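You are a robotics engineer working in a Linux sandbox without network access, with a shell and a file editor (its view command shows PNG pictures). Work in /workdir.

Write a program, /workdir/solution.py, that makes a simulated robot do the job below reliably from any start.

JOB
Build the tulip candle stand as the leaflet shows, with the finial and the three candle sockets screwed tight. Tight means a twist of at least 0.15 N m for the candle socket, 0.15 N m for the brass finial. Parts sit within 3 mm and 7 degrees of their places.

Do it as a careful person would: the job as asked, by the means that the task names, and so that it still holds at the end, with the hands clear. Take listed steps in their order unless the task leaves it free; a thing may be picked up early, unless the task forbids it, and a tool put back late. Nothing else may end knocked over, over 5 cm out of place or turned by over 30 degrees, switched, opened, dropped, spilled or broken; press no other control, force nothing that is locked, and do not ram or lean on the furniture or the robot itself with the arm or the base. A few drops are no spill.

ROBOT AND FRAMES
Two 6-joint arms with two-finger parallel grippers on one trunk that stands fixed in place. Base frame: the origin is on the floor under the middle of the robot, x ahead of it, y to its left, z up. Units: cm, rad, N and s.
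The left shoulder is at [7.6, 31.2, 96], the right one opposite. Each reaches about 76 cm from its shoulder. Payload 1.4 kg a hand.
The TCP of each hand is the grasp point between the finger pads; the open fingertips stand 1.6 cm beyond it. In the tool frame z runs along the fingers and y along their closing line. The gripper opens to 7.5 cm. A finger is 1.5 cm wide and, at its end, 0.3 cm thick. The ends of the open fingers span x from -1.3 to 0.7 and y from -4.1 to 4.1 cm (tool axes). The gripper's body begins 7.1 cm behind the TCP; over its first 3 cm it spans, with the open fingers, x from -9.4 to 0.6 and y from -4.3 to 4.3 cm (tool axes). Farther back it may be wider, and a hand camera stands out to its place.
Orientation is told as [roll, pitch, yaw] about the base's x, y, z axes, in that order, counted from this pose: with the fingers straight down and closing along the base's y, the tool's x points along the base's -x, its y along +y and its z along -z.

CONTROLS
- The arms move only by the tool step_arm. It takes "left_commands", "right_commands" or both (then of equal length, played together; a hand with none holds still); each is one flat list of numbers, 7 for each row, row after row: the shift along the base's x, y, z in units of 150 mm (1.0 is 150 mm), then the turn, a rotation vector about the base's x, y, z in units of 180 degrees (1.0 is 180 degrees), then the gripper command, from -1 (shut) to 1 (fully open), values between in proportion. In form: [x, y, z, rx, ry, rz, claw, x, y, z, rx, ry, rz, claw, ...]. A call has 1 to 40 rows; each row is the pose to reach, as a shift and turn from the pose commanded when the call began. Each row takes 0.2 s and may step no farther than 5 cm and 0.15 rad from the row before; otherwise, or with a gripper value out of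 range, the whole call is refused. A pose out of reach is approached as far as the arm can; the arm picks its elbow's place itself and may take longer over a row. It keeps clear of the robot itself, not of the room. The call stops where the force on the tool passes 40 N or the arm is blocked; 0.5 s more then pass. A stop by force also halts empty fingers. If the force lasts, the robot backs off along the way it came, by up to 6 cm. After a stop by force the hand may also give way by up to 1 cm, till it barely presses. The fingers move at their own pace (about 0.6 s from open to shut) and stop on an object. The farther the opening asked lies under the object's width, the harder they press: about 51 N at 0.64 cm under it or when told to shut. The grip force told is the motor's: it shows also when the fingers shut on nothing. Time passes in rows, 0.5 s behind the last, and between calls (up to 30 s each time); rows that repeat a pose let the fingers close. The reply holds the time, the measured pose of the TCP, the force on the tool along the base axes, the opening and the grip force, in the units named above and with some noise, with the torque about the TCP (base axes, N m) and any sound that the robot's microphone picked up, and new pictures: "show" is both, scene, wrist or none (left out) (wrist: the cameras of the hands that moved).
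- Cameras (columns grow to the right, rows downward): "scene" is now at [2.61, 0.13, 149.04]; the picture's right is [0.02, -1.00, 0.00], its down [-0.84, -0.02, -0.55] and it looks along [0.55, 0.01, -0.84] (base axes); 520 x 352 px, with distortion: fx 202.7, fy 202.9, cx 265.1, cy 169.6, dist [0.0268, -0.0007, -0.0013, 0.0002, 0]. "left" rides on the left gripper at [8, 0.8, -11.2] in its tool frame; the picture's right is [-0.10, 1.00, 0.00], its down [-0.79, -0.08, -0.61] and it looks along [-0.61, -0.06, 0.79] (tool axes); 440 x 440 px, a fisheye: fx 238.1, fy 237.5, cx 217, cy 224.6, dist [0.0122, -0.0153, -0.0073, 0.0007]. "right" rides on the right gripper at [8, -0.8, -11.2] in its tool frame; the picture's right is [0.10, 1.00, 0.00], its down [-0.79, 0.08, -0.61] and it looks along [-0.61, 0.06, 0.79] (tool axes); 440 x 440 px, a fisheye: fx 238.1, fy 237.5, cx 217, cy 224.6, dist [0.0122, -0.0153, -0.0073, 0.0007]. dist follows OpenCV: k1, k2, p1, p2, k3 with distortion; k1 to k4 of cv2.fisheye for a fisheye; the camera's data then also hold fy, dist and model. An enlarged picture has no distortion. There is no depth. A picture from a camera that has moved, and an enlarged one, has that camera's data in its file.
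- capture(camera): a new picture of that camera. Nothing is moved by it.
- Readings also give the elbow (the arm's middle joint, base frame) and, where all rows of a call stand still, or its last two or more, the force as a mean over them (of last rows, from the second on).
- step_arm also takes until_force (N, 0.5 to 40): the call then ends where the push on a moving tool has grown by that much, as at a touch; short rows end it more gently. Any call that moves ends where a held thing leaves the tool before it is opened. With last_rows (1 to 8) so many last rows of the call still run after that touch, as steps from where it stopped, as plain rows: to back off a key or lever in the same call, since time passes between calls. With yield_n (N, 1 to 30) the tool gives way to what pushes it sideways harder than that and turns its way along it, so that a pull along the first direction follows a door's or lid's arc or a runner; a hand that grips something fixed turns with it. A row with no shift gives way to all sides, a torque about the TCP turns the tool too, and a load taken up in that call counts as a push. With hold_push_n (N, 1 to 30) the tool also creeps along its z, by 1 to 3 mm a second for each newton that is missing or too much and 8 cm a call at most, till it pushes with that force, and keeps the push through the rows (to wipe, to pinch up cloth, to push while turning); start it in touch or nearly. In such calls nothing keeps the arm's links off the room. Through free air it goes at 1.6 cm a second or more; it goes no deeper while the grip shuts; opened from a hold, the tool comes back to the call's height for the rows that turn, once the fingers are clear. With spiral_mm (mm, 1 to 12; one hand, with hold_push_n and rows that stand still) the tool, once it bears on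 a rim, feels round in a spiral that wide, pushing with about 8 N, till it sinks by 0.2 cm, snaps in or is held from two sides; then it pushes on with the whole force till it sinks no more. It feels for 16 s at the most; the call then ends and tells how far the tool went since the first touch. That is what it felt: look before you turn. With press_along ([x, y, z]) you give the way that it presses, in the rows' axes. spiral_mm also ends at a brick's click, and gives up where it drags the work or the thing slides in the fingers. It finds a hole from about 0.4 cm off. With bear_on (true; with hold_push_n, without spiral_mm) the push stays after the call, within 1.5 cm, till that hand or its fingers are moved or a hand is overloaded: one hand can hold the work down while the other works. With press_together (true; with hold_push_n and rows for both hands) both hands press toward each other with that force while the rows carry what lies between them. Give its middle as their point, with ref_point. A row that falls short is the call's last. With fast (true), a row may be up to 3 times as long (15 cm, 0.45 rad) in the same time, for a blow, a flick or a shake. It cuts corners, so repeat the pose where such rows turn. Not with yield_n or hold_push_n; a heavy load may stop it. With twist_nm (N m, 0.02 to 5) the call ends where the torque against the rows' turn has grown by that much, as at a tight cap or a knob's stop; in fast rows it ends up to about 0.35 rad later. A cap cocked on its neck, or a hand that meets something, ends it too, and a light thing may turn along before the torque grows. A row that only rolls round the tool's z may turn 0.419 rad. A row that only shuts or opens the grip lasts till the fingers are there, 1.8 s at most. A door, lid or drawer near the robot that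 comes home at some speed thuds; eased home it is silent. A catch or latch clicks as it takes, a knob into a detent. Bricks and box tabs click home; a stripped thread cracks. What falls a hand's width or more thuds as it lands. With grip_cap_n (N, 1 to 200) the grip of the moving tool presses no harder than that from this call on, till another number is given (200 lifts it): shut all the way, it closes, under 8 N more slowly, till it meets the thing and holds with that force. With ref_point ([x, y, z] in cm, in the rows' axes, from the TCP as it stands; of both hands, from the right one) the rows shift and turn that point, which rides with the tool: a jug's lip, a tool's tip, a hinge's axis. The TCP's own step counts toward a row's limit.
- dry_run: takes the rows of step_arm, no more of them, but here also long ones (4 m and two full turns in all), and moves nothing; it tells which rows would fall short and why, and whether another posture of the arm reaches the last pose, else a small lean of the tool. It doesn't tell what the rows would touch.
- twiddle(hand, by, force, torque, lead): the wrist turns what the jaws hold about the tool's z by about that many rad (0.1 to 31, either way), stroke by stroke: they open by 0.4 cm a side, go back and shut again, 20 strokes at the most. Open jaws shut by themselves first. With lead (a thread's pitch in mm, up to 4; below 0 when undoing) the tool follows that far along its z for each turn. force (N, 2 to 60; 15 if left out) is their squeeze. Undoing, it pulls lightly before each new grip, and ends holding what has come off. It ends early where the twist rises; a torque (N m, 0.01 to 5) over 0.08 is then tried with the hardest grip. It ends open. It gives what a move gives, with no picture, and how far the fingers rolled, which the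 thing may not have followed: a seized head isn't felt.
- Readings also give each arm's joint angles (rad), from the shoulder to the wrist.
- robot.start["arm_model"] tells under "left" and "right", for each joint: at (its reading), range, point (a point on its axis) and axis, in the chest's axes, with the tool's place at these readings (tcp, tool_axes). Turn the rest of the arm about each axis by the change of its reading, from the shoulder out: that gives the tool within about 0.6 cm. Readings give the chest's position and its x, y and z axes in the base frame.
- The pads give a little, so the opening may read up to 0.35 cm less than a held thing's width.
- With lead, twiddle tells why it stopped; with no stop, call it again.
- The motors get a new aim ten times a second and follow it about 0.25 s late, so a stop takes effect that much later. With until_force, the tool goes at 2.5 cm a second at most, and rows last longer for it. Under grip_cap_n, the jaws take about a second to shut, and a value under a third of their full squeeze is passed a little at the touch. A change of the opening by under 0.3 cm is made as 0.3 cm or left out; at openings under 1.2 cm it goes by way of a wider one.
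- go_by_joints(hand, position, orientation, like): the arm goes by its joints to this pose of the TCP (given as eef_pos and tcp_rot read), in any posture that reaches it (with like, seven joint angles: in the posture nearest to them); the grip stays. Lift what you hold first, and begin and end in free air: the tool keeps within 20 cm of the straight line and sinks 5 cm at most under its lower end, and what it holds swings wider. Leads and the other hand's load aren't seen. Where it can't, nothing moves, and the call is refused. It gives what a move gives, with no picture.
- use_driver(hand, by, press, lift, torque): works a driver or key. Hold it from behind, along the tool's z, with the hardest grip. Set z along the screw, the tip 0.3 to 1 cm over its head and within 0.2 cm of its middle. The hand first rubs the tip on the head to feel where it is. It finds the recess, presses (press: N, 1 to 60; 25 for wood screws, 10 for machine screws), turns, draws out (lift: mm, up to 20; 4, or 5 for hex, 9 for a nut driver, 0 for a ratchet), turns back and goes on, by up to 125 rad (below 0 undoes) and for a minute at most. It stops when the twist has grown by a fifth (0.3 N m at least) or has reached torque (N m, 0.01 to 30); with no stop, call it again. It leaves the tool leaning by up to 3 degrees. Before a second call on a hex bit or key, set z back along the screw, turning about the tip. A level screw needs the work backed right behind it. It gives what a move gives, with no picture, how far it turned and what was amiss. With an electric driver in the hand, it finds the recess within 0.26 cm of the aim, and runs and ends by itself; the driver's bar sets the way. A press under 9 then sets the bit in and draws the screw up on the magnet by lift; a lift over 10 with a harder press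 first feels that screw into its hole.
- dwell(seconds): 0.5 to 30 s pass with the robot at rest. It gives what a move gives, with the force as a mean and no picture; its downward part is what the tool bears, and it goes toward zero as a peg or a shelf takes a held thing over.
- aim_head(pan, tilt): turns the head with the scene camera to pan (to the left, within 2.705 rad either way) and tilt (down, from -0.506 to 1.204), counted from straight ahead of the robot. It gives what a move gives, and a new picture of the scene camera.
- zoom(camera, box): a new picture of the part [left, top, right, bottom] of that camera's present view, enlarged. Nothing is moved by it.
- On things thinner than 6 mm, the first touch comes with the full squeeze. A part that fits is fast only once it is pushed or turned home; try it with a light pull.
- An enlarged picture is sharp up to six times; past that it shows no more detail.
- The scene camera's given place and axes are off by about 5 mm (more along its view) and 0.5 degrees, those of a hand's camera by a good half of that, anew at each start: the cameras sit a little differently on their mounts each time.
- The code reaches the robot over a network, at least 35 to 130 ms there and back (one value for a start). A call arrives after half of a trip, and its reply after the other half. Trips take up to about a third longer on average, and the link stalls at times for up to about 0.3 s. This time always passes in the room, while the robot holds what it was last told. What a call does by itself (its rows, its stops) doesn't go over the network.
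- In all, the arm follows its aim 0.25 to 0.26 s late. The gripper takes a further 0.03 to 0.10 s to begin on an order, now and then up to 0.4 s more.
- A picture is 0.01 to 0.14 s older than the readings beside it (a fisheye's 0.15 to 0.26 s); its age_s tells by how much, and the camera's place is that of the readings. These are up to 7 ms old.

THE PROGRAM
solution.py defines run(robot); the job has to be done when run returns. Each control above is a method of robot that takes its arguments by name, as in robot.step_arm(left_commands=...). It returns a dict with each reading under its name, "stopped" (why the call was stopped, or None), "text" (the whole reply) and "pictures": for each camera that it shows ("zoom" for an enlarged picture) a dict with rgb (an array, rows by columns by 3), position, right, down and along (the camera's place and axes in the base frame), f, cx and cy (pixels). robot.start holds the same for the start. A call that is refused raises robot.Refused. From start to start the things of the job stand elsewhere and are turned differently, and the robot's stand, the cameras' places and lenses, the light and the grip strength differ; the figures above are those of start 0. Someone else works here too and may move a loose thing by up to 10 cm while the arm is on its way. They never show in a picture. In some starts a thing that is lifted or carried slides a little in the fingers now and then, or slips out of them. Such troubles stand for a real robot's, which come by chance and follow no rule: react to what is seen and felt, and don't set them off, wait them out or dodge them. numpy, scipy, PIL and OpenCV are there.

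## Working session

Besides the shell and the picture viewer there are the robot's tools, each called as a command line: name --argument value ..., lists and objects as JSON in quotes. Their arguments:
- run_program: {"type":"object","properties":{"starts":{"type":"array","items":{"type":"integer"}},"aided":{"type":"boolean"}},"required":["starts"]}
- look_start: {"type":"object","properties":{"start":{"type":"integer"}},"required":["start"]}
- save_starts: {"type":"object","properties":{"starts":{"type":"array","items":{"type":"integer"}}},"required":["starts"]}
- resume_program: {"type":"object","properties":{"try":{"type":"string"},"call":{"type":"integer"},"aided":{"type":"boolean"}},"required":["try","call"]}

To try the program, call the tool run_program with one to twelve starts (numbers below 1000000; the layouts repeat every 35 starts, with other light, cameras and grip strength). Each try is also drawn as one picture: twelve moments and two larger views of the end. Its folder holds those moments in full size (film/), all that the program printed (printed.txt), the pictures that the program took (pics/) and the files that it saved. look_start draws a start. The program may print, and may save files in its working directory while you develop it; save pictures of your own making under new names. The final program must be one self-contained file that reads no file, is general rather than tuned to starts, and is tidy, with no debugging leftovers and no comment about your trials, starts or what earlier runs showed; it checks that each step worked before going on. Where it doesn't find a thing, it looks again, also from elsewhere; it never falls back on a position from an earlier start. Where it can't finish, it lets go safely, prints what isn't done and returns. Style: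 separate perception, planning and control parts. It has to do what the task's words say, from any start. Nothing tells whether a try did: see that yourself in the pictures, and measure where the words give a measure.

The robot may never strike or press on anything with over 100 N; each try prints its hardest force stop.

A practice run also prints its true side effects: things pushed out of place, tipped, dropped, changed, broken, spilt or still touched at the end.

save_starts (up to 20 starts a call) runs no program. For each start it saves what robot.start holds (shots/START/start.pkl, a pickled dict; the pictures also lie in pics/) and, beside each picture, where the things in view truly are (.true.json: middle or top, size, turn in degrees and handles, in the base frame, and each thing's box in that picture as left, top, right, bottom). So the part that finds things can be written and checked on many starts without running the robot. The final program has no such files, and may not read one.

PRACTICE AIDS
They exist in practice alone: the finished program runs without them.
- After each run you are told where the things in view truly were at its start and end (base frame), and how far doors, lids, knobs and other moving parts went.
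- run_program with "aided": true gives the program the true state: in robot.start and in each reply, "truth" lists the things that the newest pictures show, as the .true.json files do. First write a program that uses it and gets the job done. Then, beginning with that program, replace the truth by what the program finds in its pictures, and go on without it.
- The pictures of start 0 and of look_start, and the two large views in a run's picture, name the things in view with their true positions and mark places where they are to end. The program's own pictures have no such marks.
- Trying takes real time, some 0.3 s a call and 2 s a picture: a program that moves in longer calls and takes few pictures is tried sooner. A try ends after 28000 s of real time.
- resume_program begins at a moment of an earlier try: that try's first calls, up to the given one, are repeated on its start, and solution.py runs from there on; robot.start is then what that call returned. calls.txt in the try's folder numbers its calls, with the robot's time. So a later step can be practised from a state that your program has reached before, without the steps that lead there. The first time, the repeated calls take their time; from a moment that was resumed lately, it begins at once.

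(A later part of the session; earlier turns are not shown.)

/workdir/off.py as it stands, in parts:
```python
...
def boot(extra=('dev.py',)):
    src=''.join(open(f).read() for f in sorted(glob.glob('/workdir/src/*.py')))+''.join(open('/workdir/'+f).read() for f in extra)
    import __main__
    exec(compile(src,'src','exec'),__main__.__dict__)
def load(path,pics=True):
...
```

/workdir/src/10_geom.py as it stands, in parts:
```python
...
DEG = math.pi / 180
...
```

```bash
cd /workdir; cat src/80_job.py; cat dev.py; cat lg.sh off.py
```

```text
# =====================================================================================
# The job
# =====================================================================================

class Job:
    """Goes through the leaflet, and starts a step over where it did not work."""

    ATTEMPTS = 6

    def __init__(self, robot):
        estimate, link = Estimate(), Link(robot)
        self.arms = [Arm(link, side, estimate) for side in ('left', 'right')]
        self.eyes = Eyes(link, estimate, self.arms)
        self.plan = Planner(self.eyes, self.arms)
        self.hands = Hands(self.eyes, self.plan)
        self.seats = {}

    def insist(self, step, *arguments):
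        """Does a step; after trouble it takes the hands away, looks at everything again and starts the step over."""
        for attempt in range(self.ATTEMPTS):
            try:
                if attempt:
                    self.recover(keep_hold=attempt % 2 == 1)
                return step(*arguments)
            except Trouble as trouble:
                print('Trouble:', trouble)
        raise Trouble('no attempt worked')

    def free_hands(self, keep_hold=False):
        """Takes both hands clear of the work."""
        for arm in self.arms:
            part = arm.held
            if part and not arm.grips(part.kind):
                arm.grip(0)
            if part and arm.width < 0.25:
                arm.held = None
                self.eyes.lose(part)
            if not arm.held and arm.opening == 0:
                arm.grip(arm.width + 1.6)
            arm.bear(arm.bearing_force)
            self.hands.withdraw(arm, float(np.clip(self.plan.summit() + 3 - arm.at[2, 3], 0, 7)) + 1)
        for arm in sorted(self.arms, key=lambda arm: (bool(arm.held), -np.linalg.norm((arm.at - self.eyes.foot.at)[:2, 3]))):
            if arm.held and not (keep_hold and arm.grips(arm.held.kind)):
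                self.hands.put_down(arm)
            self.hands.rest(arm)

    def recover(self, keep_hold=False):
        if self.eyes.layout:
            self.free_hands(keep_hold)
            for arm in self.arms:
                arm.loosen(0.3)
            self.eyes.survey()

    def need(self, kind):
        """The parts of a kind that stand ready; if none is known, it looks for them with every camera."""
        eyes = self.eyes
        ready = lambda: [part for part in eyes.parts if part.kind is kind and not part.seat]
        places = [*eyes.layout.trays, np.mean(eyes.layout.trays, axis=0)]
        for arm, place in zip(self.arms * 2, places + places[-1:]):
            if not ready():
                self.hands.go(arm, self.plan.viewpoint(arm, np.r_[place, 0]), FULL_OPENING)
                eyes.search_with(arm, kind)
                self.hands.rest(arm)
        if not ready():
            raise Trouble('no %s is to be seen' % kind)
        return ready()

    def look_round(self):
        for arm in self.arms:
            arm.park_at(self.plan.rest_pose(arm))
        for pan, tilt in ((0.0, 1.0), (0.0, 0.85), (0.25, 1.1), (-0.25, 1.1)):
            if self.eyes.map_table(pan, tilt):
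                self.eyes.survey()
                return self.need(FOOT)
        raise Trouble('the trays are not to be seen')

    def calibrate(self, arm, tray):
        self.need(FOOT)
        self.hands.calibrate(arm, tray)
        self.hands.rest(arm)

    def place_foot(self):
        """Brings the foot to where both arms will reach all its branches."""
        self.need(FOOT)
        for _ in range(2):
            tow = self.plan.choose_tow(self.eyes.foot, self.eyes.layout.room)
            if tow:
                self.hands.rest(self.plan.other(tow[0]))
                self.hands.tow(*tow)

    def fetch(self, seat):
        """Takes up a part for a seat and tells with which arm; one that lies awkwardly is first laid down in a better way."""
        parts = [seat.part] if seat.part else self.need(seat.kind)
        choice = self.plan.choose_fetch(parts, seat)
        if choice is None and (move := self.plan.choose_fetch(parts)):
            self.hands.pick(*move)
            self.hands.put_down(move[0], seat)
            self.recover()
            choice = self.plan.choose_fetch(self.need(seat.kind), seat)
        if choice is None:
            raise Trouble('no arm can take a %s to its place' % seat.kind)
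        self.hands.pick(*choice)
        return choice[0]

    def mount(self, seat):
        """Puts a part on a seat, screws it tight if it is of that kind, and checks it."""
        hands, plan, kind = self.hands, self.plan, seat.kind
        self.need(FOOT)
        if seat.part and kind.screws:
            arm = max(self.arms, key=lambda arm: plan.choose_stroke(arm, seat)[0])
            _, tilt, first, angle = plan.choose_stroke(arm, seat)
            hands.watchers = [arm]
            hands.approach(arm, seat.part, lambda: grasp(kind, seat.part.at, first - angle / 2, max(tilt, 20 * DEG)), kind.lift)
        else:
            arm = next((arm for arm in self.arms if arm.held), None) or self.fetch(seat)
            azimuth = plan.choose_azimuth(arm, seat)
            hands.line_up(arm, seat, azimuth)
            (hands.feed if kind is BRANCH else hands.lower)(arm, seat, azimuth)
            if kind.screws:
                hands.start_thread(arm, seat)
            hands.let_go(arm, seat)
        if kind.screws:
            hands.screw(arm, seat)
        hands.withdraw(arm, kind.lift)
        hands.check_seated(seat)
        seat.done = True

    def prepare(self):
        self.insist(self.look_round)
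        for arm, tray in zip(self.arms, self.eyes.layout.trays):
            self.insist(self.calibrate, arm, tray)
        self.insist(self.place_foot)

    def assemble(self):
        """Fills all empty seats in the leaflet's order."""
        for kind, carrier, places, entry in LEAFLET:
            if kind not in self.seats:
                self.seats[kind] = [Seat(kind, part, place, entry)
                                    for part in self.eyes.stand if part.kind is carrier for place in places]
            while seats := [seat for seat in self.seats[kind] if not seat.done]:
                self.insist(self.mount, self.plan.choose_seat(seats))

    def build(self):
        """Builds the stand, looks it over with the hands clear, and mends what is amiss."""
        self.prepare()
        for _ in range(2):
            self.assemble()
            self.insist(self.free_hands)
            missing = self.eyes.missing()
            if not missing:
                return
            for part in missing:
                self.eyes.lose(part)
            self.recover()

    def finish(self):
        """Takes the hands clear, and tells what is left undone."""
        for attempt in range(4):
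            try:
                for arm in self.arms:
                    if arm.held and attempt > 1:
                        self.hands.release(arm)
                self.free_hands()
                break
            except Trouble as trouble:
                print('Trouble:', trouble)
        undone = [(kind.count - sum(seat.done for seat in self.seats.get(kind, [])), kind) for kind, *_ in LEAFLET]
        undone = ['%d x %s' % entry for entry in undone if entry[0]]
        print('Not done: ' + ', '.join(undone) if undone else 'The candle stand is built.')


def run(robot):
    job = Job(robot)
    try:
        job.build()
    except Trouble as trouble:
        print('Giving up:', trouble)
    job.finish()

# ---------------------------------------------------------------- development hooks
import pickle, time, os, traceback, sys
from PIL import Image
np.set_printoptions(precision=2, suppress=True, linewidth=200)
MM = np.array([10, 10, 10, 1 / DEG, 1 / DEG, 1 / DEG])
REC = []; SHOT = [0]; TAG = ['']
def packed(r):
    if not r.get('pictures'): return r
    return dict(r, pictures={k: dict(p, rgb=cv2.imencode('.png', np.ascontiguousarray(p['rgb']))[1].tobytes()) for k, p in r['pictures'].items()})
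def watch(s, r):
    for line in r.get('text', '').splitlines():
        if any(w in line.lower() for w in ('sound', 'heard', 'crack', 'thud', 'click')): print('   [call %d: %s]' % (s.n, line[:150]))
class Recorder:
    def __init__(s, robot):
        s.r = robot; s.start = robot.start; s.Refused = robot.Refused; s.n = 0; s.clock = robot.start['clock']; s.last = robot.start; s.truth = {}
        s.f = open('rec.pkl', 'wb'); pickle.dump(('start', {}, robot.start), s.f)
    def __getattr__(s, name):
        def call(**kw):
            r = getattr(s.r, name)(**kw); s.n += 1; s.last = r; s.clock = r.get('clock', s.clock)
            pickle.dump((name, kw, packed(r)), s.f); s.f.flush(); watch(s, r)
            if r.get('stopped'): print('   [call %d stopped: %s]' % (s.n, r['stopped']))
            return r
        return call
def overlay(fit, pic, scale=1.0):
    im = cv2.resize(pic.rgb, None, fx=scale, fy=scale, interpolation=cv2.INTER_CUBIC)
    for b in fit.bodies:
        s = fit.sighting(pic, b, 300)
        col = (0, 255, 255) if isinstance(b, Arm) else (255, 0, 255) if isinstance(b.parent, Arm) else (0, 255, 0)
        for u in s.pixels:
            cv2.circle(im, tuple(int(round(16 * x)) for x in (u + 0.5) * scale - 0.5), 14, col, -1, cv2.LINE_AA, 4)
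    return im[::-1, ::-1] if pic.camera.at[2, 1] > 0 else im
def name_of(b): return b.side if isinstance(b, Arm) else b.kind.name.split()[-1] if hasattr(b, 'kind') else 'holder'
_run = Eyes.fit
def report(fit, t0=None):
    if not fit.bodies: return fit
    TAG[0] = '>'.join([f.name for f in traceback.extract_stack() if f.name in TRACED][-2:]) + TAG[0][-6:] * TAG[0].endswith(' retry') * (t0 == 1)
    SHOT[0] += 1; text = []; now = fit.estimate.save(); cam = fit.pictures[0].camera
    fit.estimate.restore(fit.prior); before = [inv(cam.at) @ b.at for b in fit.bodies]; fit.estimate.restore(now)
    for b, p in zip(fit.bodies, before):
        sups = [(lambda s: '%.2f/%d' % (s.support(), len(s)))(fit.sighting(pic, b)) for pic in fit.pictures]
        if any(not x.endswith('/0') for x in sups):
            text.append('%s %s d%.1f' % (name_of(b), ','.join(sups), 10 * np.linalg.norm((inv(cam.at) @ b.at)[:3, 3] - p[:3, 3])))
    print('  #%d %s: %s' % (SHOT[0], TAG[0], '; '.join(text[:18 if 'missing' in TAG[0] or 'survey' in TAG[0] else 5])))
    ims = [np.ascontiguousarray(overlay(fit, p)) for p in fit.pictures]
    h = max(i.shape[0] for i in ims)
    im = np.hstack([np.pad(i, ((0, h - i.shape[0]), (0, 0), (0, 0))) for i in ims])
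    cv2.putText(im, '%d %s' % (SHOT[0], TAG[0]), (4, 18), 0, 0.6, (255, 255, 0), 2)
    Image.fromarray(im).save('f%03d.jpg' % SHOT[0], quality=88)
    return fit
Eyes.fit = lambda *a, **k: report(_run(*a, **k))
_retry = Fit.retry
def retry_logged(fit, *a, **k):
    TAG[0] += ' retry'; return report(_retry(fit, *a, **k), 1)
Fit.retry = retry_logged
def things(reply):
    t = reply.get('truth', [])
    return t
class _P(pickle.Pickler):
    def persistent_id(s, o):
        if isinstance(o, Recorder): return 'robot'
        if isinstance(o, (type, Kind, Shape)):
            for k, v in globals().items():
                if v is o and (k.isupper() or isinstance(o, type)): return 'g:' + k if not (isinstance(o, type) and o.__module__ != __name__) else None
            if isinstance(o, Shape):
                for k, v in globals().items():
                    if isinstance(v, Kind) and v.shape is o: return 's:' + k
                    if isinstance(v, Kind) and v.stored is o: return 't:' + k
        return None
def checkpoint(job, name):
    with open('ck_%s.pkl' % name, 'wb') as f: _P(f).dump((job, SHOT[0], job.robot.n, job.robot.clock))
    print('== checkpoint %s at call %d' % (name, job.robot.n))
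def restore(robot, path):
    class U(pickle.Unpickler):
        def persistent_load(s, p):
            return robot if p == 'robot' else globals()[p[2:]] if p[0] == 'g' else globals()[p[2:]].shape if p[0] == 's' else globals()[p[2:]].stored
    job, SHOT[0], robot.n, _ = U(open(path, 'rb')).load()
    return job

TRACED = 'survey need calibrate approach pick line_up poise feed lower check_seated screw tow missing search_with'.split()
JOB = [None]
def traced(cls, name, after):
    inner = getattr(cls, name)
    def outer(self, *a, **k):
        out = inner(self, *a, **k); text = after(self, out, *a, **k)
        if text: print('   ', name, text)
        return out
    setattr(cls, name, outer)
def F(v): return np.array2string(np.asarray(v, float), precision=1, suppress_small=True, separator=' ')
traced(Hands, 'inspect', lambda s, out, part, seat, r: 'miss %s sd %s' % (F(seat.miss(part) * MM), F(part.doubt(seat.parent)[:3] * 10)))
traced(Hands, 'align', lambda s, out, arm, seat, *a: F(seat.miss(arm.held) * MM))
traced(Hands, 'clasp', lambda s, out, arm, kind, sq: 'w %.2f sq %d' % (arm.width, sq) if not (kind.screws and sq == kind.squeeze and arm.held is None and kind in [p.kind for p in s.eyes.stand]) else '')
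traced(Hands, 'turn', lambda s, out, arm, seat, angle: '%s %d deg T %s f %s w %.2f az %d' % (out, angle / DEG, arm.torque, F(arm.force), arm.width, attitude(arm.at)[0] / DEG))
traced(Hands, 'is_tight', lambda s, out, arm, seat: '%s T %s w %.2f miss %.1f' % (out, TW[-6:], arm.width, 10 * seat.miss(seat.part)[2]))
TW = []
traced(Arm, 'follow', lambda s, out, *a, **k: TW.append(round(float(s.torque[2]), 2)))
traced(Hands, 'start_thread', lambda s, out, arm, seat: '%s miss %s f %s' % (out, F(seat.miss(arm.held) * MM), F(arm.force)))
traced(Planner, 'choose_fetch', lambda s, out, *a: out and '%s at %s tilt %d az %d' % (out[0].side, F(out[1].at[:3, 3]), out[2] / DEG + .5, out[3] / DEG))
traced(Planner, 'choose_tow', lambda s, out, *a: out and '%s %s' % (out[0].side, [(F(p[:2, 3]), round(azimuth_of(p[:3, 0]) / DEG)) for p in out[2][::6]]))
traced(Planner, 'choose_stroke', lambda s, out, arm, seat: out[1] and '%s tilt %d angle %d' % (arm.side, out[1] / DEG + .5, out[3] / DEG + .5))
traced(Eyes, 'adopt', lambda s, out, part, m: is_lying(m.at) and '%s %s yaw %d score %.2f' % (part.kind, F(m.at[:3, 3]), part.yaw / DEG, m.score))
traced(Eyes, 'survey', lambda s, out: 'lost %s foot %s' % ([p.kind for p in s.lost], F(s.foot.at[:3, 3])))
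traced(Arm, 'move', lambda s, out, *a, **k: any(f.name == 'feed' for f in traceback.extract_stack()[-5:-2]) and s.held and min((F(t.miss(s.held)[:3] * 10) for t in JOB[0].seats[BRANCH] if np.linalg.norm(t.miss(s.held)[:2]) < 1), default=''))
_insist = Job.insist; COUNT = [0]
def insist(job, step, *a):
    name = step.__name__ if step.__name__ != 'mount' else '%s%d' % (a[0].kind.name.split()[-1], sum(s.done for s in job.seats[a[0].kind]) + 1)
    if step.__name__ == 'mount': checkpoint(job, name)
    print('STEP', name, 'clock %.0f' % job.robot.clock, F(a[0].at[:3, 3]) if step.__name__ == 'mount' else ''); sys.stdout.flush()
    if STOP_AT and name == STOP_AT: raise Trouble('dev stop')
    return _insist(job, step, *a)
Job.insist = insist
STOP_AT = None
_prepare = Job.prepare
Job.prepare = lambda job: None if job.seats else _prepare(job)
def run(robot):
    robot = Recorder(robot); real = sys.stdout; sys.stdout = open('log.txt', 'w', buffering=1)
    try:
        if robot.start['clock'] > 0: job = restore(robot, open('/workdir/resume.txt').read().strip())
        else: job = Job(robot); job.robot = robot
        JOB[0] = job; print('first call', robot.n)
        try: job.build()
        except Trouble as trouble: print('Giving up:', trouble)
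        job.finish(); print('clock', robot.clock)
    except BaseException: traceback.print_exc(file=sys.stdout)
    sys.stdout.close(); sys.stdout = real; step = ''; shown = 0
    lines = open('log.txt').read().splitlines()
    for line in lines:
        if line.startswith('STEP'): step = line.split()[1]
        if line.startswith(('Trouble', 'Giving')) and shown < 12: print(step, line[:100]); shown += 1
    print('\n'.join(l[:150] for l in (lines[-6:] if any('Traceback' in l for l in lines) else lines[-2:])))
#!/bin/bash
# lg.sh RUN STEP [lines] [width]: log of one step, shortened
f=runs/$1/log.txt; [ -f $f ] || f=runs/$1/printed.txt
awk -v s="$2" '/^STEP/{on=($2==s)} on' $f | grep -v "^== check" | sed -E 's/(left|right) [0-9.]+\/[0-9]+(,[0-9.]+\/[0-9]+)? d[0-9.]+; //; s/ sd \[.*//; s/^ +//; s/line_up>//; s/pick>//' | cut -c1-${4:-95} | head -${3:-40}
"offline harness: execs a run's solution (or the present sources) so that checkpoints can be loaded"
import glob,pickle,sys,numpy as np
def boot(extra=('dev.py',)):
    src=''.join(open(f).read() for f in sorted(glob.glob('/workdir/src/*.py')))+''.join(open('/workdir/'+f).read() for f in extra)
    import __main__
    exec(compile(src,'src','exec'),__main__.__dict__)
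def load(path,pics=True):
    f=open(path,'rb'); R=[]
    try:
        while 1: R.append(pickle.load(f))
    except (EOFError,pickle.UnpicklingError): pass
    import cv2
    for _,_,r in R:
        for p in (r.get('pictures') or {}).values():
            if isinstance(p['rgb'],bytes) and pics: p['rgb']=cv2.imdecode(np.frombuffer(p['rgb'],np.uint8),1)
    return R
```

```bash
cd /workdir; ./lg.sh 021_start36 pan1 70 170; ls runs/021_start36 | head -30; cat mont.py
```

```text
STEP pan1 clock 917 [40.9 -1.  88.2]
choose_fetch right at [ 30.5 -36.2  74.6] tilt 30 az 10
#104 approach: glass 0.77/75 d4.2; pan 0.49/369 d2.3; pan 0.62/364 d4.0; socket 0.65/167 d3.8
Trouble: the fingers met something on their way to the wax pan
#105 survey: foot 0.47/380 d1.0; branch 0.08/191 d1.6; branch 0.22/203 d0.4; branch 0.13/207 d1.3; disc 0.74/171 d0.8; finial 0.54/159 d0.9
#106 survey: glass 0.00/0,0.00/0,0.76/450 d1.6; glass 0.00/0,0.00/0,0.74/425 d1.3; glass 0.00/0,0.00/0,0.73/451 d1.2; pan 0.73/229,0.00/0,0.71/372 d1.3; pan 0.00/0,0.00/0
survey lost [] foot [32.9 -4.  74. ]
choose_fetch right at [ 30.8 -36.6  74.6] tilt 30 az -29
#107 approach: glass 0.85/116 d1.5; pan 0.60/367 d1.4; pan 0.63/293 d2.0; socket 0.71/83 d2.4
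Trouble: the fingers met something on their way to the wax pan
#108 survey: foot 0.47/373 d0.2; branch 0.14/190 d0.7; branch 0.18/204 d0.8; branch 0.16/207 d0.9; disc 0.73/171 d0.2; finial 0.55/160 d0.3
#109 survey: glass 0.00/0,0.00/0,0.76/450 d1.4; glass 0.00/0,0.00/0,0.73/451 d1.1; glass 0.00/0,0.00/0,0.73/445 d1.2; pan 0.73/229,0.00/0,0.71/372 d1.4; pan 0.70/128,0.00
survey lost [] foot [32.9 -4.  74. ]
choose_fetch right at [ 30.8 -36.6  74.6] tilt 30 az -29
#110 approach: glass 0.86/106 d1.2; pan 0.62/292 d1.5; pan 0.60/369 d1.7; socket 0.73/89 d1.4
Trouble: the fingers met something on their way to the wax pan
#111 survey: foot 0.59/385 d0.3; branch 0.68/190 d2.5; branch 0.49/205 d2.4; branch 0.58/208 d2.3; disc 0.73/171 d0.3; finial 0.54/158 d0.2
#112 survey: glass 0.00/0,0.00/0,0.73/451 d1.1; glass 0.00/0,0.00/0,0.74/440 d1.2; glass 0.00/0,0.00/0,0.75/450 d1.4; pan 0.74/219,0.00/0,0.71/372 d1.4; pan 0.66/118,0.00
survey lost [wax pan] foot [33.  -4.  74.1]
choose_fetch right at [ 39.5 -36.6  74.7] tilt 30 az -10
#113 approach: glass 0.82/73 d1.4; pan 0.66/361 d1.2; pan 0.59/368 d1.5; socket 0.77/103 d1.7
#114 approach: pan 0.56/363 d0.1
clasp w 5.54 sq 20
#115 pick: pan 0.51/351 d0.5
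#116 line_up: pan 0.62/348,0.62/153 d0.8; foot 0.71/168,0.62/59 d5.9; branch 0.64/196,0.60/221 d5.3; disc 0.60/55,0.60/41 d5.1
inspect miss [  7.8 -10.   44.3  -0.5  -0.4   0. ]
#117 poise: pan 0.53/347,0.53/231 d0.1; foot 0.76/8,0.00/0 d0.4; branch 0.73/113,0.62/168 d0.4
inspect miss [-0.8  1.7 18.7  0.4  0.2  0. ]
align [-0.5  0.2 15.4  0.   0.2  0. ]
align [-0.5  0.1  9.9 -0.1  0.1  0. ]
#118 lower: pan 0.56/339,0.48/238 d0.2; foot 0.62/23,0.74/31 d1.0; branch 0.68/114,0.65/112 d0.8
inspect miss [-0.3  0.   0.8 -0.3 -0.6  0. ]
#119 check_seated: foot 0.81/56,0.68/71 d0.8; branch 0.65/108,0.59/145 d0.7; pan 0.57/359,0.53/320 d1.3
inspect miss [-0.7 -0.3  0.6 -1.5  0.4  0. ]
calls.txt
ck_branch1.pkl
ck_branch2.pkl
ck_branch3.pkl
ck_disc1.pkl
ck_finial1.pkl
ck_pan1.pkl
ck_pan2.pkl
ck_pan3.pkl
f001.jpg
f002.jpg
f003.jpg
f004.jpg
f005.jpg
f006.jpg
f007.jpg
f008.jpg
f009.jpg
f010.jpg
f011.jpg
f012.jpg
f013.jpg
f014.jpg
f015.jpg
f016.jpg
f017.jpg
f018.jpg
f019.jpg
f020.jpg
f021.jpg
import sys
from PIL import Image
# usage: mont.py out cols scale [-r] files...   (-r: turn by 180)
out=sys.argv[1]; cols=int(sys.argv[2]); sc=float(sys.argv[3]); fs=sys.argv[4:]
rot=fs[0]=='-r'
if rot: fs=fs[1:]
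ims=[Image.open(f).convert('RGB') for f in fs]
if rot: ims=[i.rotate(180) for i in ims]
ims=[i.resize((int(i.width*sc),int(i.height*sc)),Image.LANCZOS) for i in ims]
w=max(i.width for i in ims); h=max(i.height for i in ims)
rows=(len(ims)+cols-1)//cols
M=Image.new('RGB',(w*cols,h*rows))
for k,i in enumerate(ims): M.paste(i,((k%cols)*w,(k//cols)*h))
M.save(out)
```

```bash
cd /workdir; cat > a10.py <<'E'
import sys,off,numpy as np
off.boot(('dev.py',))
run=sys.argv[1]; a,b=int(sys.argv[2]),int(sys.argv[3]); side=sys.argv[4]
R=off.load('runs/%s/rec.pkl'%run,False)
for i in range(a,b):
    n,kw,r=R[i]
    rows=len(kw.get(side+'_commands',[]))//7
    print(i,n,rows,[k for k in kw if not k.endswith('commands')],'pos',r.get(side+'_eef_pos'),'rot',np.round(np.array(r.get(side+'_tcp_rot',[0,0,0]))/DEG),'F',r.get(side+'_force'),'T',r.get(side+'_wrist_torque'),'j',np.round(r.get(side+'_joint angles',[0]),2),r.get('stopped') or '')
E
grep -n "checkpoint" runs/021_start36/log.txt; python a10.py 021_start36 395 425 right | cut -c1-260
```

```text
22:== checkpoint branch1 at call 37
51:== checkpoint branch2 at call 79
90:== checkpoint branch3 at call 126
171:== checkpoint disc1 at call 219
189:== checkpoint finial1 at call 257
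254:== checkpoint pan1 at call 412
289:== checkpoint pan2 at call 476
308:== checkpoint pan3 at call 509
395 step_arm 0 [] pos [21.84, -42.4, 99.9] rot [ -3. -26. -15.] F [0.1, -0.7, -0.4] T [-0.03, -0.04, -0.02] j [-0.69 -0.53  0.    2.15  1.07  1.44 -0.38] 
396 step_arm 0 [] pos [21.84, -42.4, 99.9] rot [ -3. -26. -15.] F [-0.7, -0.3, 0.3] T [0.02, 0.04, -0.01] j [-0.69 -0.53  0.    2.15  1.07  1.44 -0.38] 
397 step_arm 0 [] pos [21.84, -42.4, 99.9] rot [ -3. -26. -15.] F [0.5, -0.4, -0.3] T [0.0, 0.04, -0.01] j [-0.69 -0.53  0.    2.15  1.07  1.44 -0.38] 
398 step_arm 0 [] pos [21.84, -42.4, 99.9] rot [ -3. -26. -15.] F [0.0, -1.2, -0.6] T [-0.01, -0.01, 0.0] j [-0.69 -0.53  0.    2.15  1.07  1.44 -0.38] 
399 step_arm 0 [] pos [21.84, -42.4, 99.9] rot [ -3. -26. -15.] F [0.0, 0.9, -1.2] T [-0.02, 0.0, -0.02] j [-0.69 -0.53  0.    2.15  1.07  1.44 -0.38] 
400 step_arm 0 [] pos [21.84, -42.4, 99.9] rot [ -3. -26. -15.] F [0.5, -0.2, -0.5] T [-0.02, 0.01, -0.01] j [-0.69 -0.53  0.    2.15  1.07  1.44 -0.38] 
401 step_arm 0 ['twist_nm'] pos [21.84, -42.4, 99.9] rot [ -3. -26. -15.] F [0.4, -0.3, -0.5] T [-0.03, -0.01, 0.0] j [-0.69 -0.53  0.    2.15  1.07  1.44 -0.38] 
402 step_arm 0 [] pos [21.84, -42.4, 99.9] rot [ -3. -26. -15.] F [-0.3, 0.1, 0.2] T [0.0, 0.01, -0.01] j [-0.69 -0.53  0.    2.15  1.07  1.44 -0.38] 
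403 step_arm 0 [] pos [21.84, -42.4, 99.9] rot [ -3. -26. -15.] F [0.1, -0.6, 0.1] T [0.02, 0.01, -0.02] j [-0.69 -0.53  0.    2.15  1.07  1.44 -0.38] 
404 step_arm 0 [] pos [21.84, -42.4, 99.9] rot [ -3. -26. -15.] F [0.7, -1.3, -0.2] T [0.03, 0.01, -0.01] j [-0.69 -0.53  0.    2.15  1.07  1.44 -0.38] 
405 zoom 0 ['camera', 'box'] pos None rot [0. 0. 0.] F None T None j [0] 
406 step_arm 0 [] pos [21.84, -42.4, 99.9] rot [ -3. -26. -15.] F [-0.2, -0.3, 0.4] T [-0.01, 0.03, 0.03] j [-0.69 -0.53  0.    2.15  1.07  1.44 -0.38] 
407 step_arm 0 [] pos [21.84, -42.4, 99.9] rot [ -3. -26. -15.] F [-0.3, -0.1, 0.1] T [-0.03, 0.0, 0.01] j [-0.69 -0.53  0.    2.15  1.07  1.44 -0.38] 
408 step_arm 0 [] pos [21.84, -42.4, 99.9] rot [ -3. -26. -15.] F [-0.3, -0.7, 0.0] T [0.0, -0.01, 0.03] j [-0.69 -0.53  0.    2.15  1.07  1.44 -0.38] 
409 step_arm 0 [] pos [21.84, -42.4, 99.9] rot [ -3. -26. -15.] F [0.1, -0.2, 0.6] T [-0.01, 0.0, 0.0] j [-0.69 -0.53  0.    2.15  1.07  1.44 -0.38] 
410 step_arm 0 [] pos [21.84, -42.4, 99.9] rot [ -3. -26. -15.] F [0.3, -0.5, 0.3] T [0.01, 0.01, 0.0] j [-0.69 -0.53  0.    2.15  1.07  1.44 -0.38] 
411 step_arm 0 [] pos [21.84, -42.4, 99.9] rot [ -3. -26. -15.] F [-0.4, -0.3, 1.0] T [-0.01, -0.04, 0.01] j [-0.69 -0.53  0.    2.15  1.07  1.44 -0.38] 
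412 zoom 0 ['camera', 'box'] pos None rot [0. 0. 0.] F None T None j [0] 
413 step_arm 0 [] pos [21.84, -42.4, 99.9] rot [ -3. -26. -15.] F [-0.6, 0.1, -0.6] T [-0.03, 0.0, 0.01] j [-0.69 -0.53  0.    2.15  1.07  1.44 -0.38] 
414 step_arm 16 [] pos [30.34, -36.18, 80.86] rot [ -1. -30.  13.] F [-0.2, 0.4, 1.1] T [0.01, 0.03, -0.03] j [-0.33 -0.06  0.    2.68  0.06  1.33 -0.49] 
415 zoom 0 ['camera', 'box'] pos None rot [0. 0. 0.] F None T None j [0] 
416 step_arm 16 [] pos [30.25, -36.13, 80.8] rot [ -1. -29.  13.] F [0.4, -0.1, 0.5] T [0.03, 0.03, 0.0] j [-0.33 -0.06  0.    2.68  0.06  1.33 -0.49] 
417 step_arm 0 [] pos [30.24, -36.12, 80.8] rot [ -1. -29.  13.] F [-0.8, -0.5, 1.2] T [-0.02, 0.05, 0.0] j [-0.33 -0.06  0.    2.68  0.06  1.33 -0.49] 
418 step_arm 0 [] pos [30.23, -36.12, 80.79] rot [ -1. -29.  13.] F [0.1, -1.0, 1.1] T [0.03, 0.04, -0.03] j [-0.33 -0.06  0.    2.68  0.06  1.33 -0.49] 
419 step_arm 4 [] pos [30.3, -35.74, 80.62] rot [ -2. -29.  15.] F [-1.1, -0.2, 0.3] T [-0.01, -0.01, 0.0] j [-0.31 -0.05  0.    2.68  0.06  1.33 -0.51] 
420 step_arm 17 [] pos [30.64, -35.81, 88.75] rot [ -2. -30.  15.] F [0.3, 0.9, -0.7] T [-0.01, -0.02, -0.02] j [-0.31 -0.29  0.    2.48  0.49  1.33 -0.51] 
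421 step_arm 9 [] pos [21.93, -41.26, 98.94] rot [ -2. -25. -14.] F [-0.2, -0.2, -2.1] T [-0.04, -0.05, 0.03] j [-0.65 -0.53  0.    2.19  1.07  1.43 -0.37] 
422 zoom 0 ['camera', 'box'] pos None rot [0. 0. 0.] F None T None j [0] 
423 zoom 0 ['camera', 'box'] pos None rot [0. 0. 0.] F None T None j [0] 
424 zoom 0 ['camera', 'box'] pos None rot [0. 0. 0.] F None T None j [0] 
```

```bash
cd /workdir; python mont.py v/a.png 3 1 runs/021_start36/f104.jpg runs/021_start36/f107.jpg runs/021_start36/f110.jpg; ls runs/021_start36/film runs/021_start36 | grep -v "^f[0-9]"
```

```text
runs/021_start36:
calls.txt
ck_branch1.pkl
ck_branch2.pkl
ck_branch3.pkl
ck_disc1.pkl
ck_finial1.pkl
ck_pan1.pkl
ck_pan2.pkl
ck_pan3.pkl
film
film.png
log.txt
pics
printed.txt
rec.pkl
solution.py

runs/021_start36/film:
00_0s.png
01_48s.png
02_90s.png
03_164s.png
04_235s.png
05_339s.png
06_479s.png
07_674s.png
08_884s.png
09_1095s.png
10_1281s.png
11_1462s.png
```

View /workdir/v/a.png

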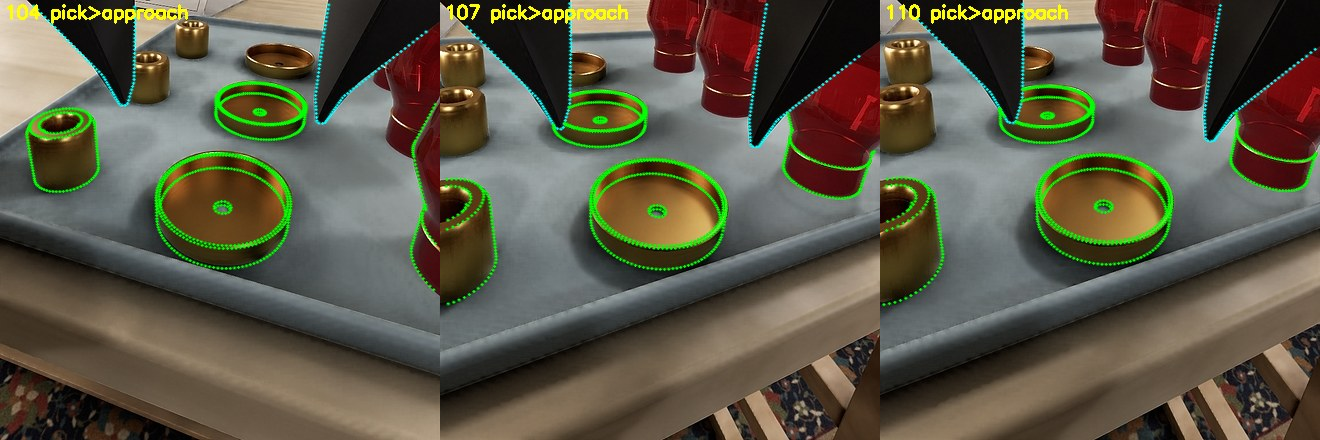

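```bash
cd /workdir; cat > a11.py <<'E'
import sys,off,numpy as np
off.boot(('dev.py',))
R=off.load('runs/%s/rec.pkl'%sys.argv[1],False)
for i in map(int,sys.argv[2:]):
    print(i,R[i][0],{k:(np.round(np.array(v).reshape(-1,7)[[0,-1]],3).tolist() if k.endswith('commands') else v) for k,v in R[i][1].items()}); print('\n'.join(l for l in R[i][2]['text'].splitlines() if not l.startswith(('left_','right_','chest','head','clock')))[:900])
print(R[0][2]['arm_model']['right']['range'])
E
python a11.py 021_start36 414 416
```

```text
414 step_arm {'right_commands': [[0.04, 0.035, -0.056, 0.003, 0.001, 0.015, 0.909], [0.553, 0.437, -1.367, 0.011, -0.018, 0.167, 0.909]]}
right hand out of reach, approached as far as the arm can: row 14 (row 14: the arm would meet the robot's body; short by 0.4 cm and 0.0 rad)
right joints allow a turn about the tool's z of: [2.793, -1.571]
416 step_arm {'right_commands': [[-0.003, 0.001, -0.001, 0.0, 0.001, 0.0, 0.909], [-0.025, -0.066, -0.307, -0.004, 0.003, -0.02, 0.909]]}
right hand out of reach, approached as far as the arm can: row 3 (row 3: the arm would meet the robot's body; short by 0.5 cm and 0.017 rad)
right joints allow a turn about the tool's z of: [0.0, -1.571]
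[[-2.58309, 3.01942], [-1.53589, 2.05949], [0.0, 0.0], [0.03491, 3.05433], [-1.53589, 1.53589], [0.03491, 3.10669], [-2.05949, 2.05949]]
```

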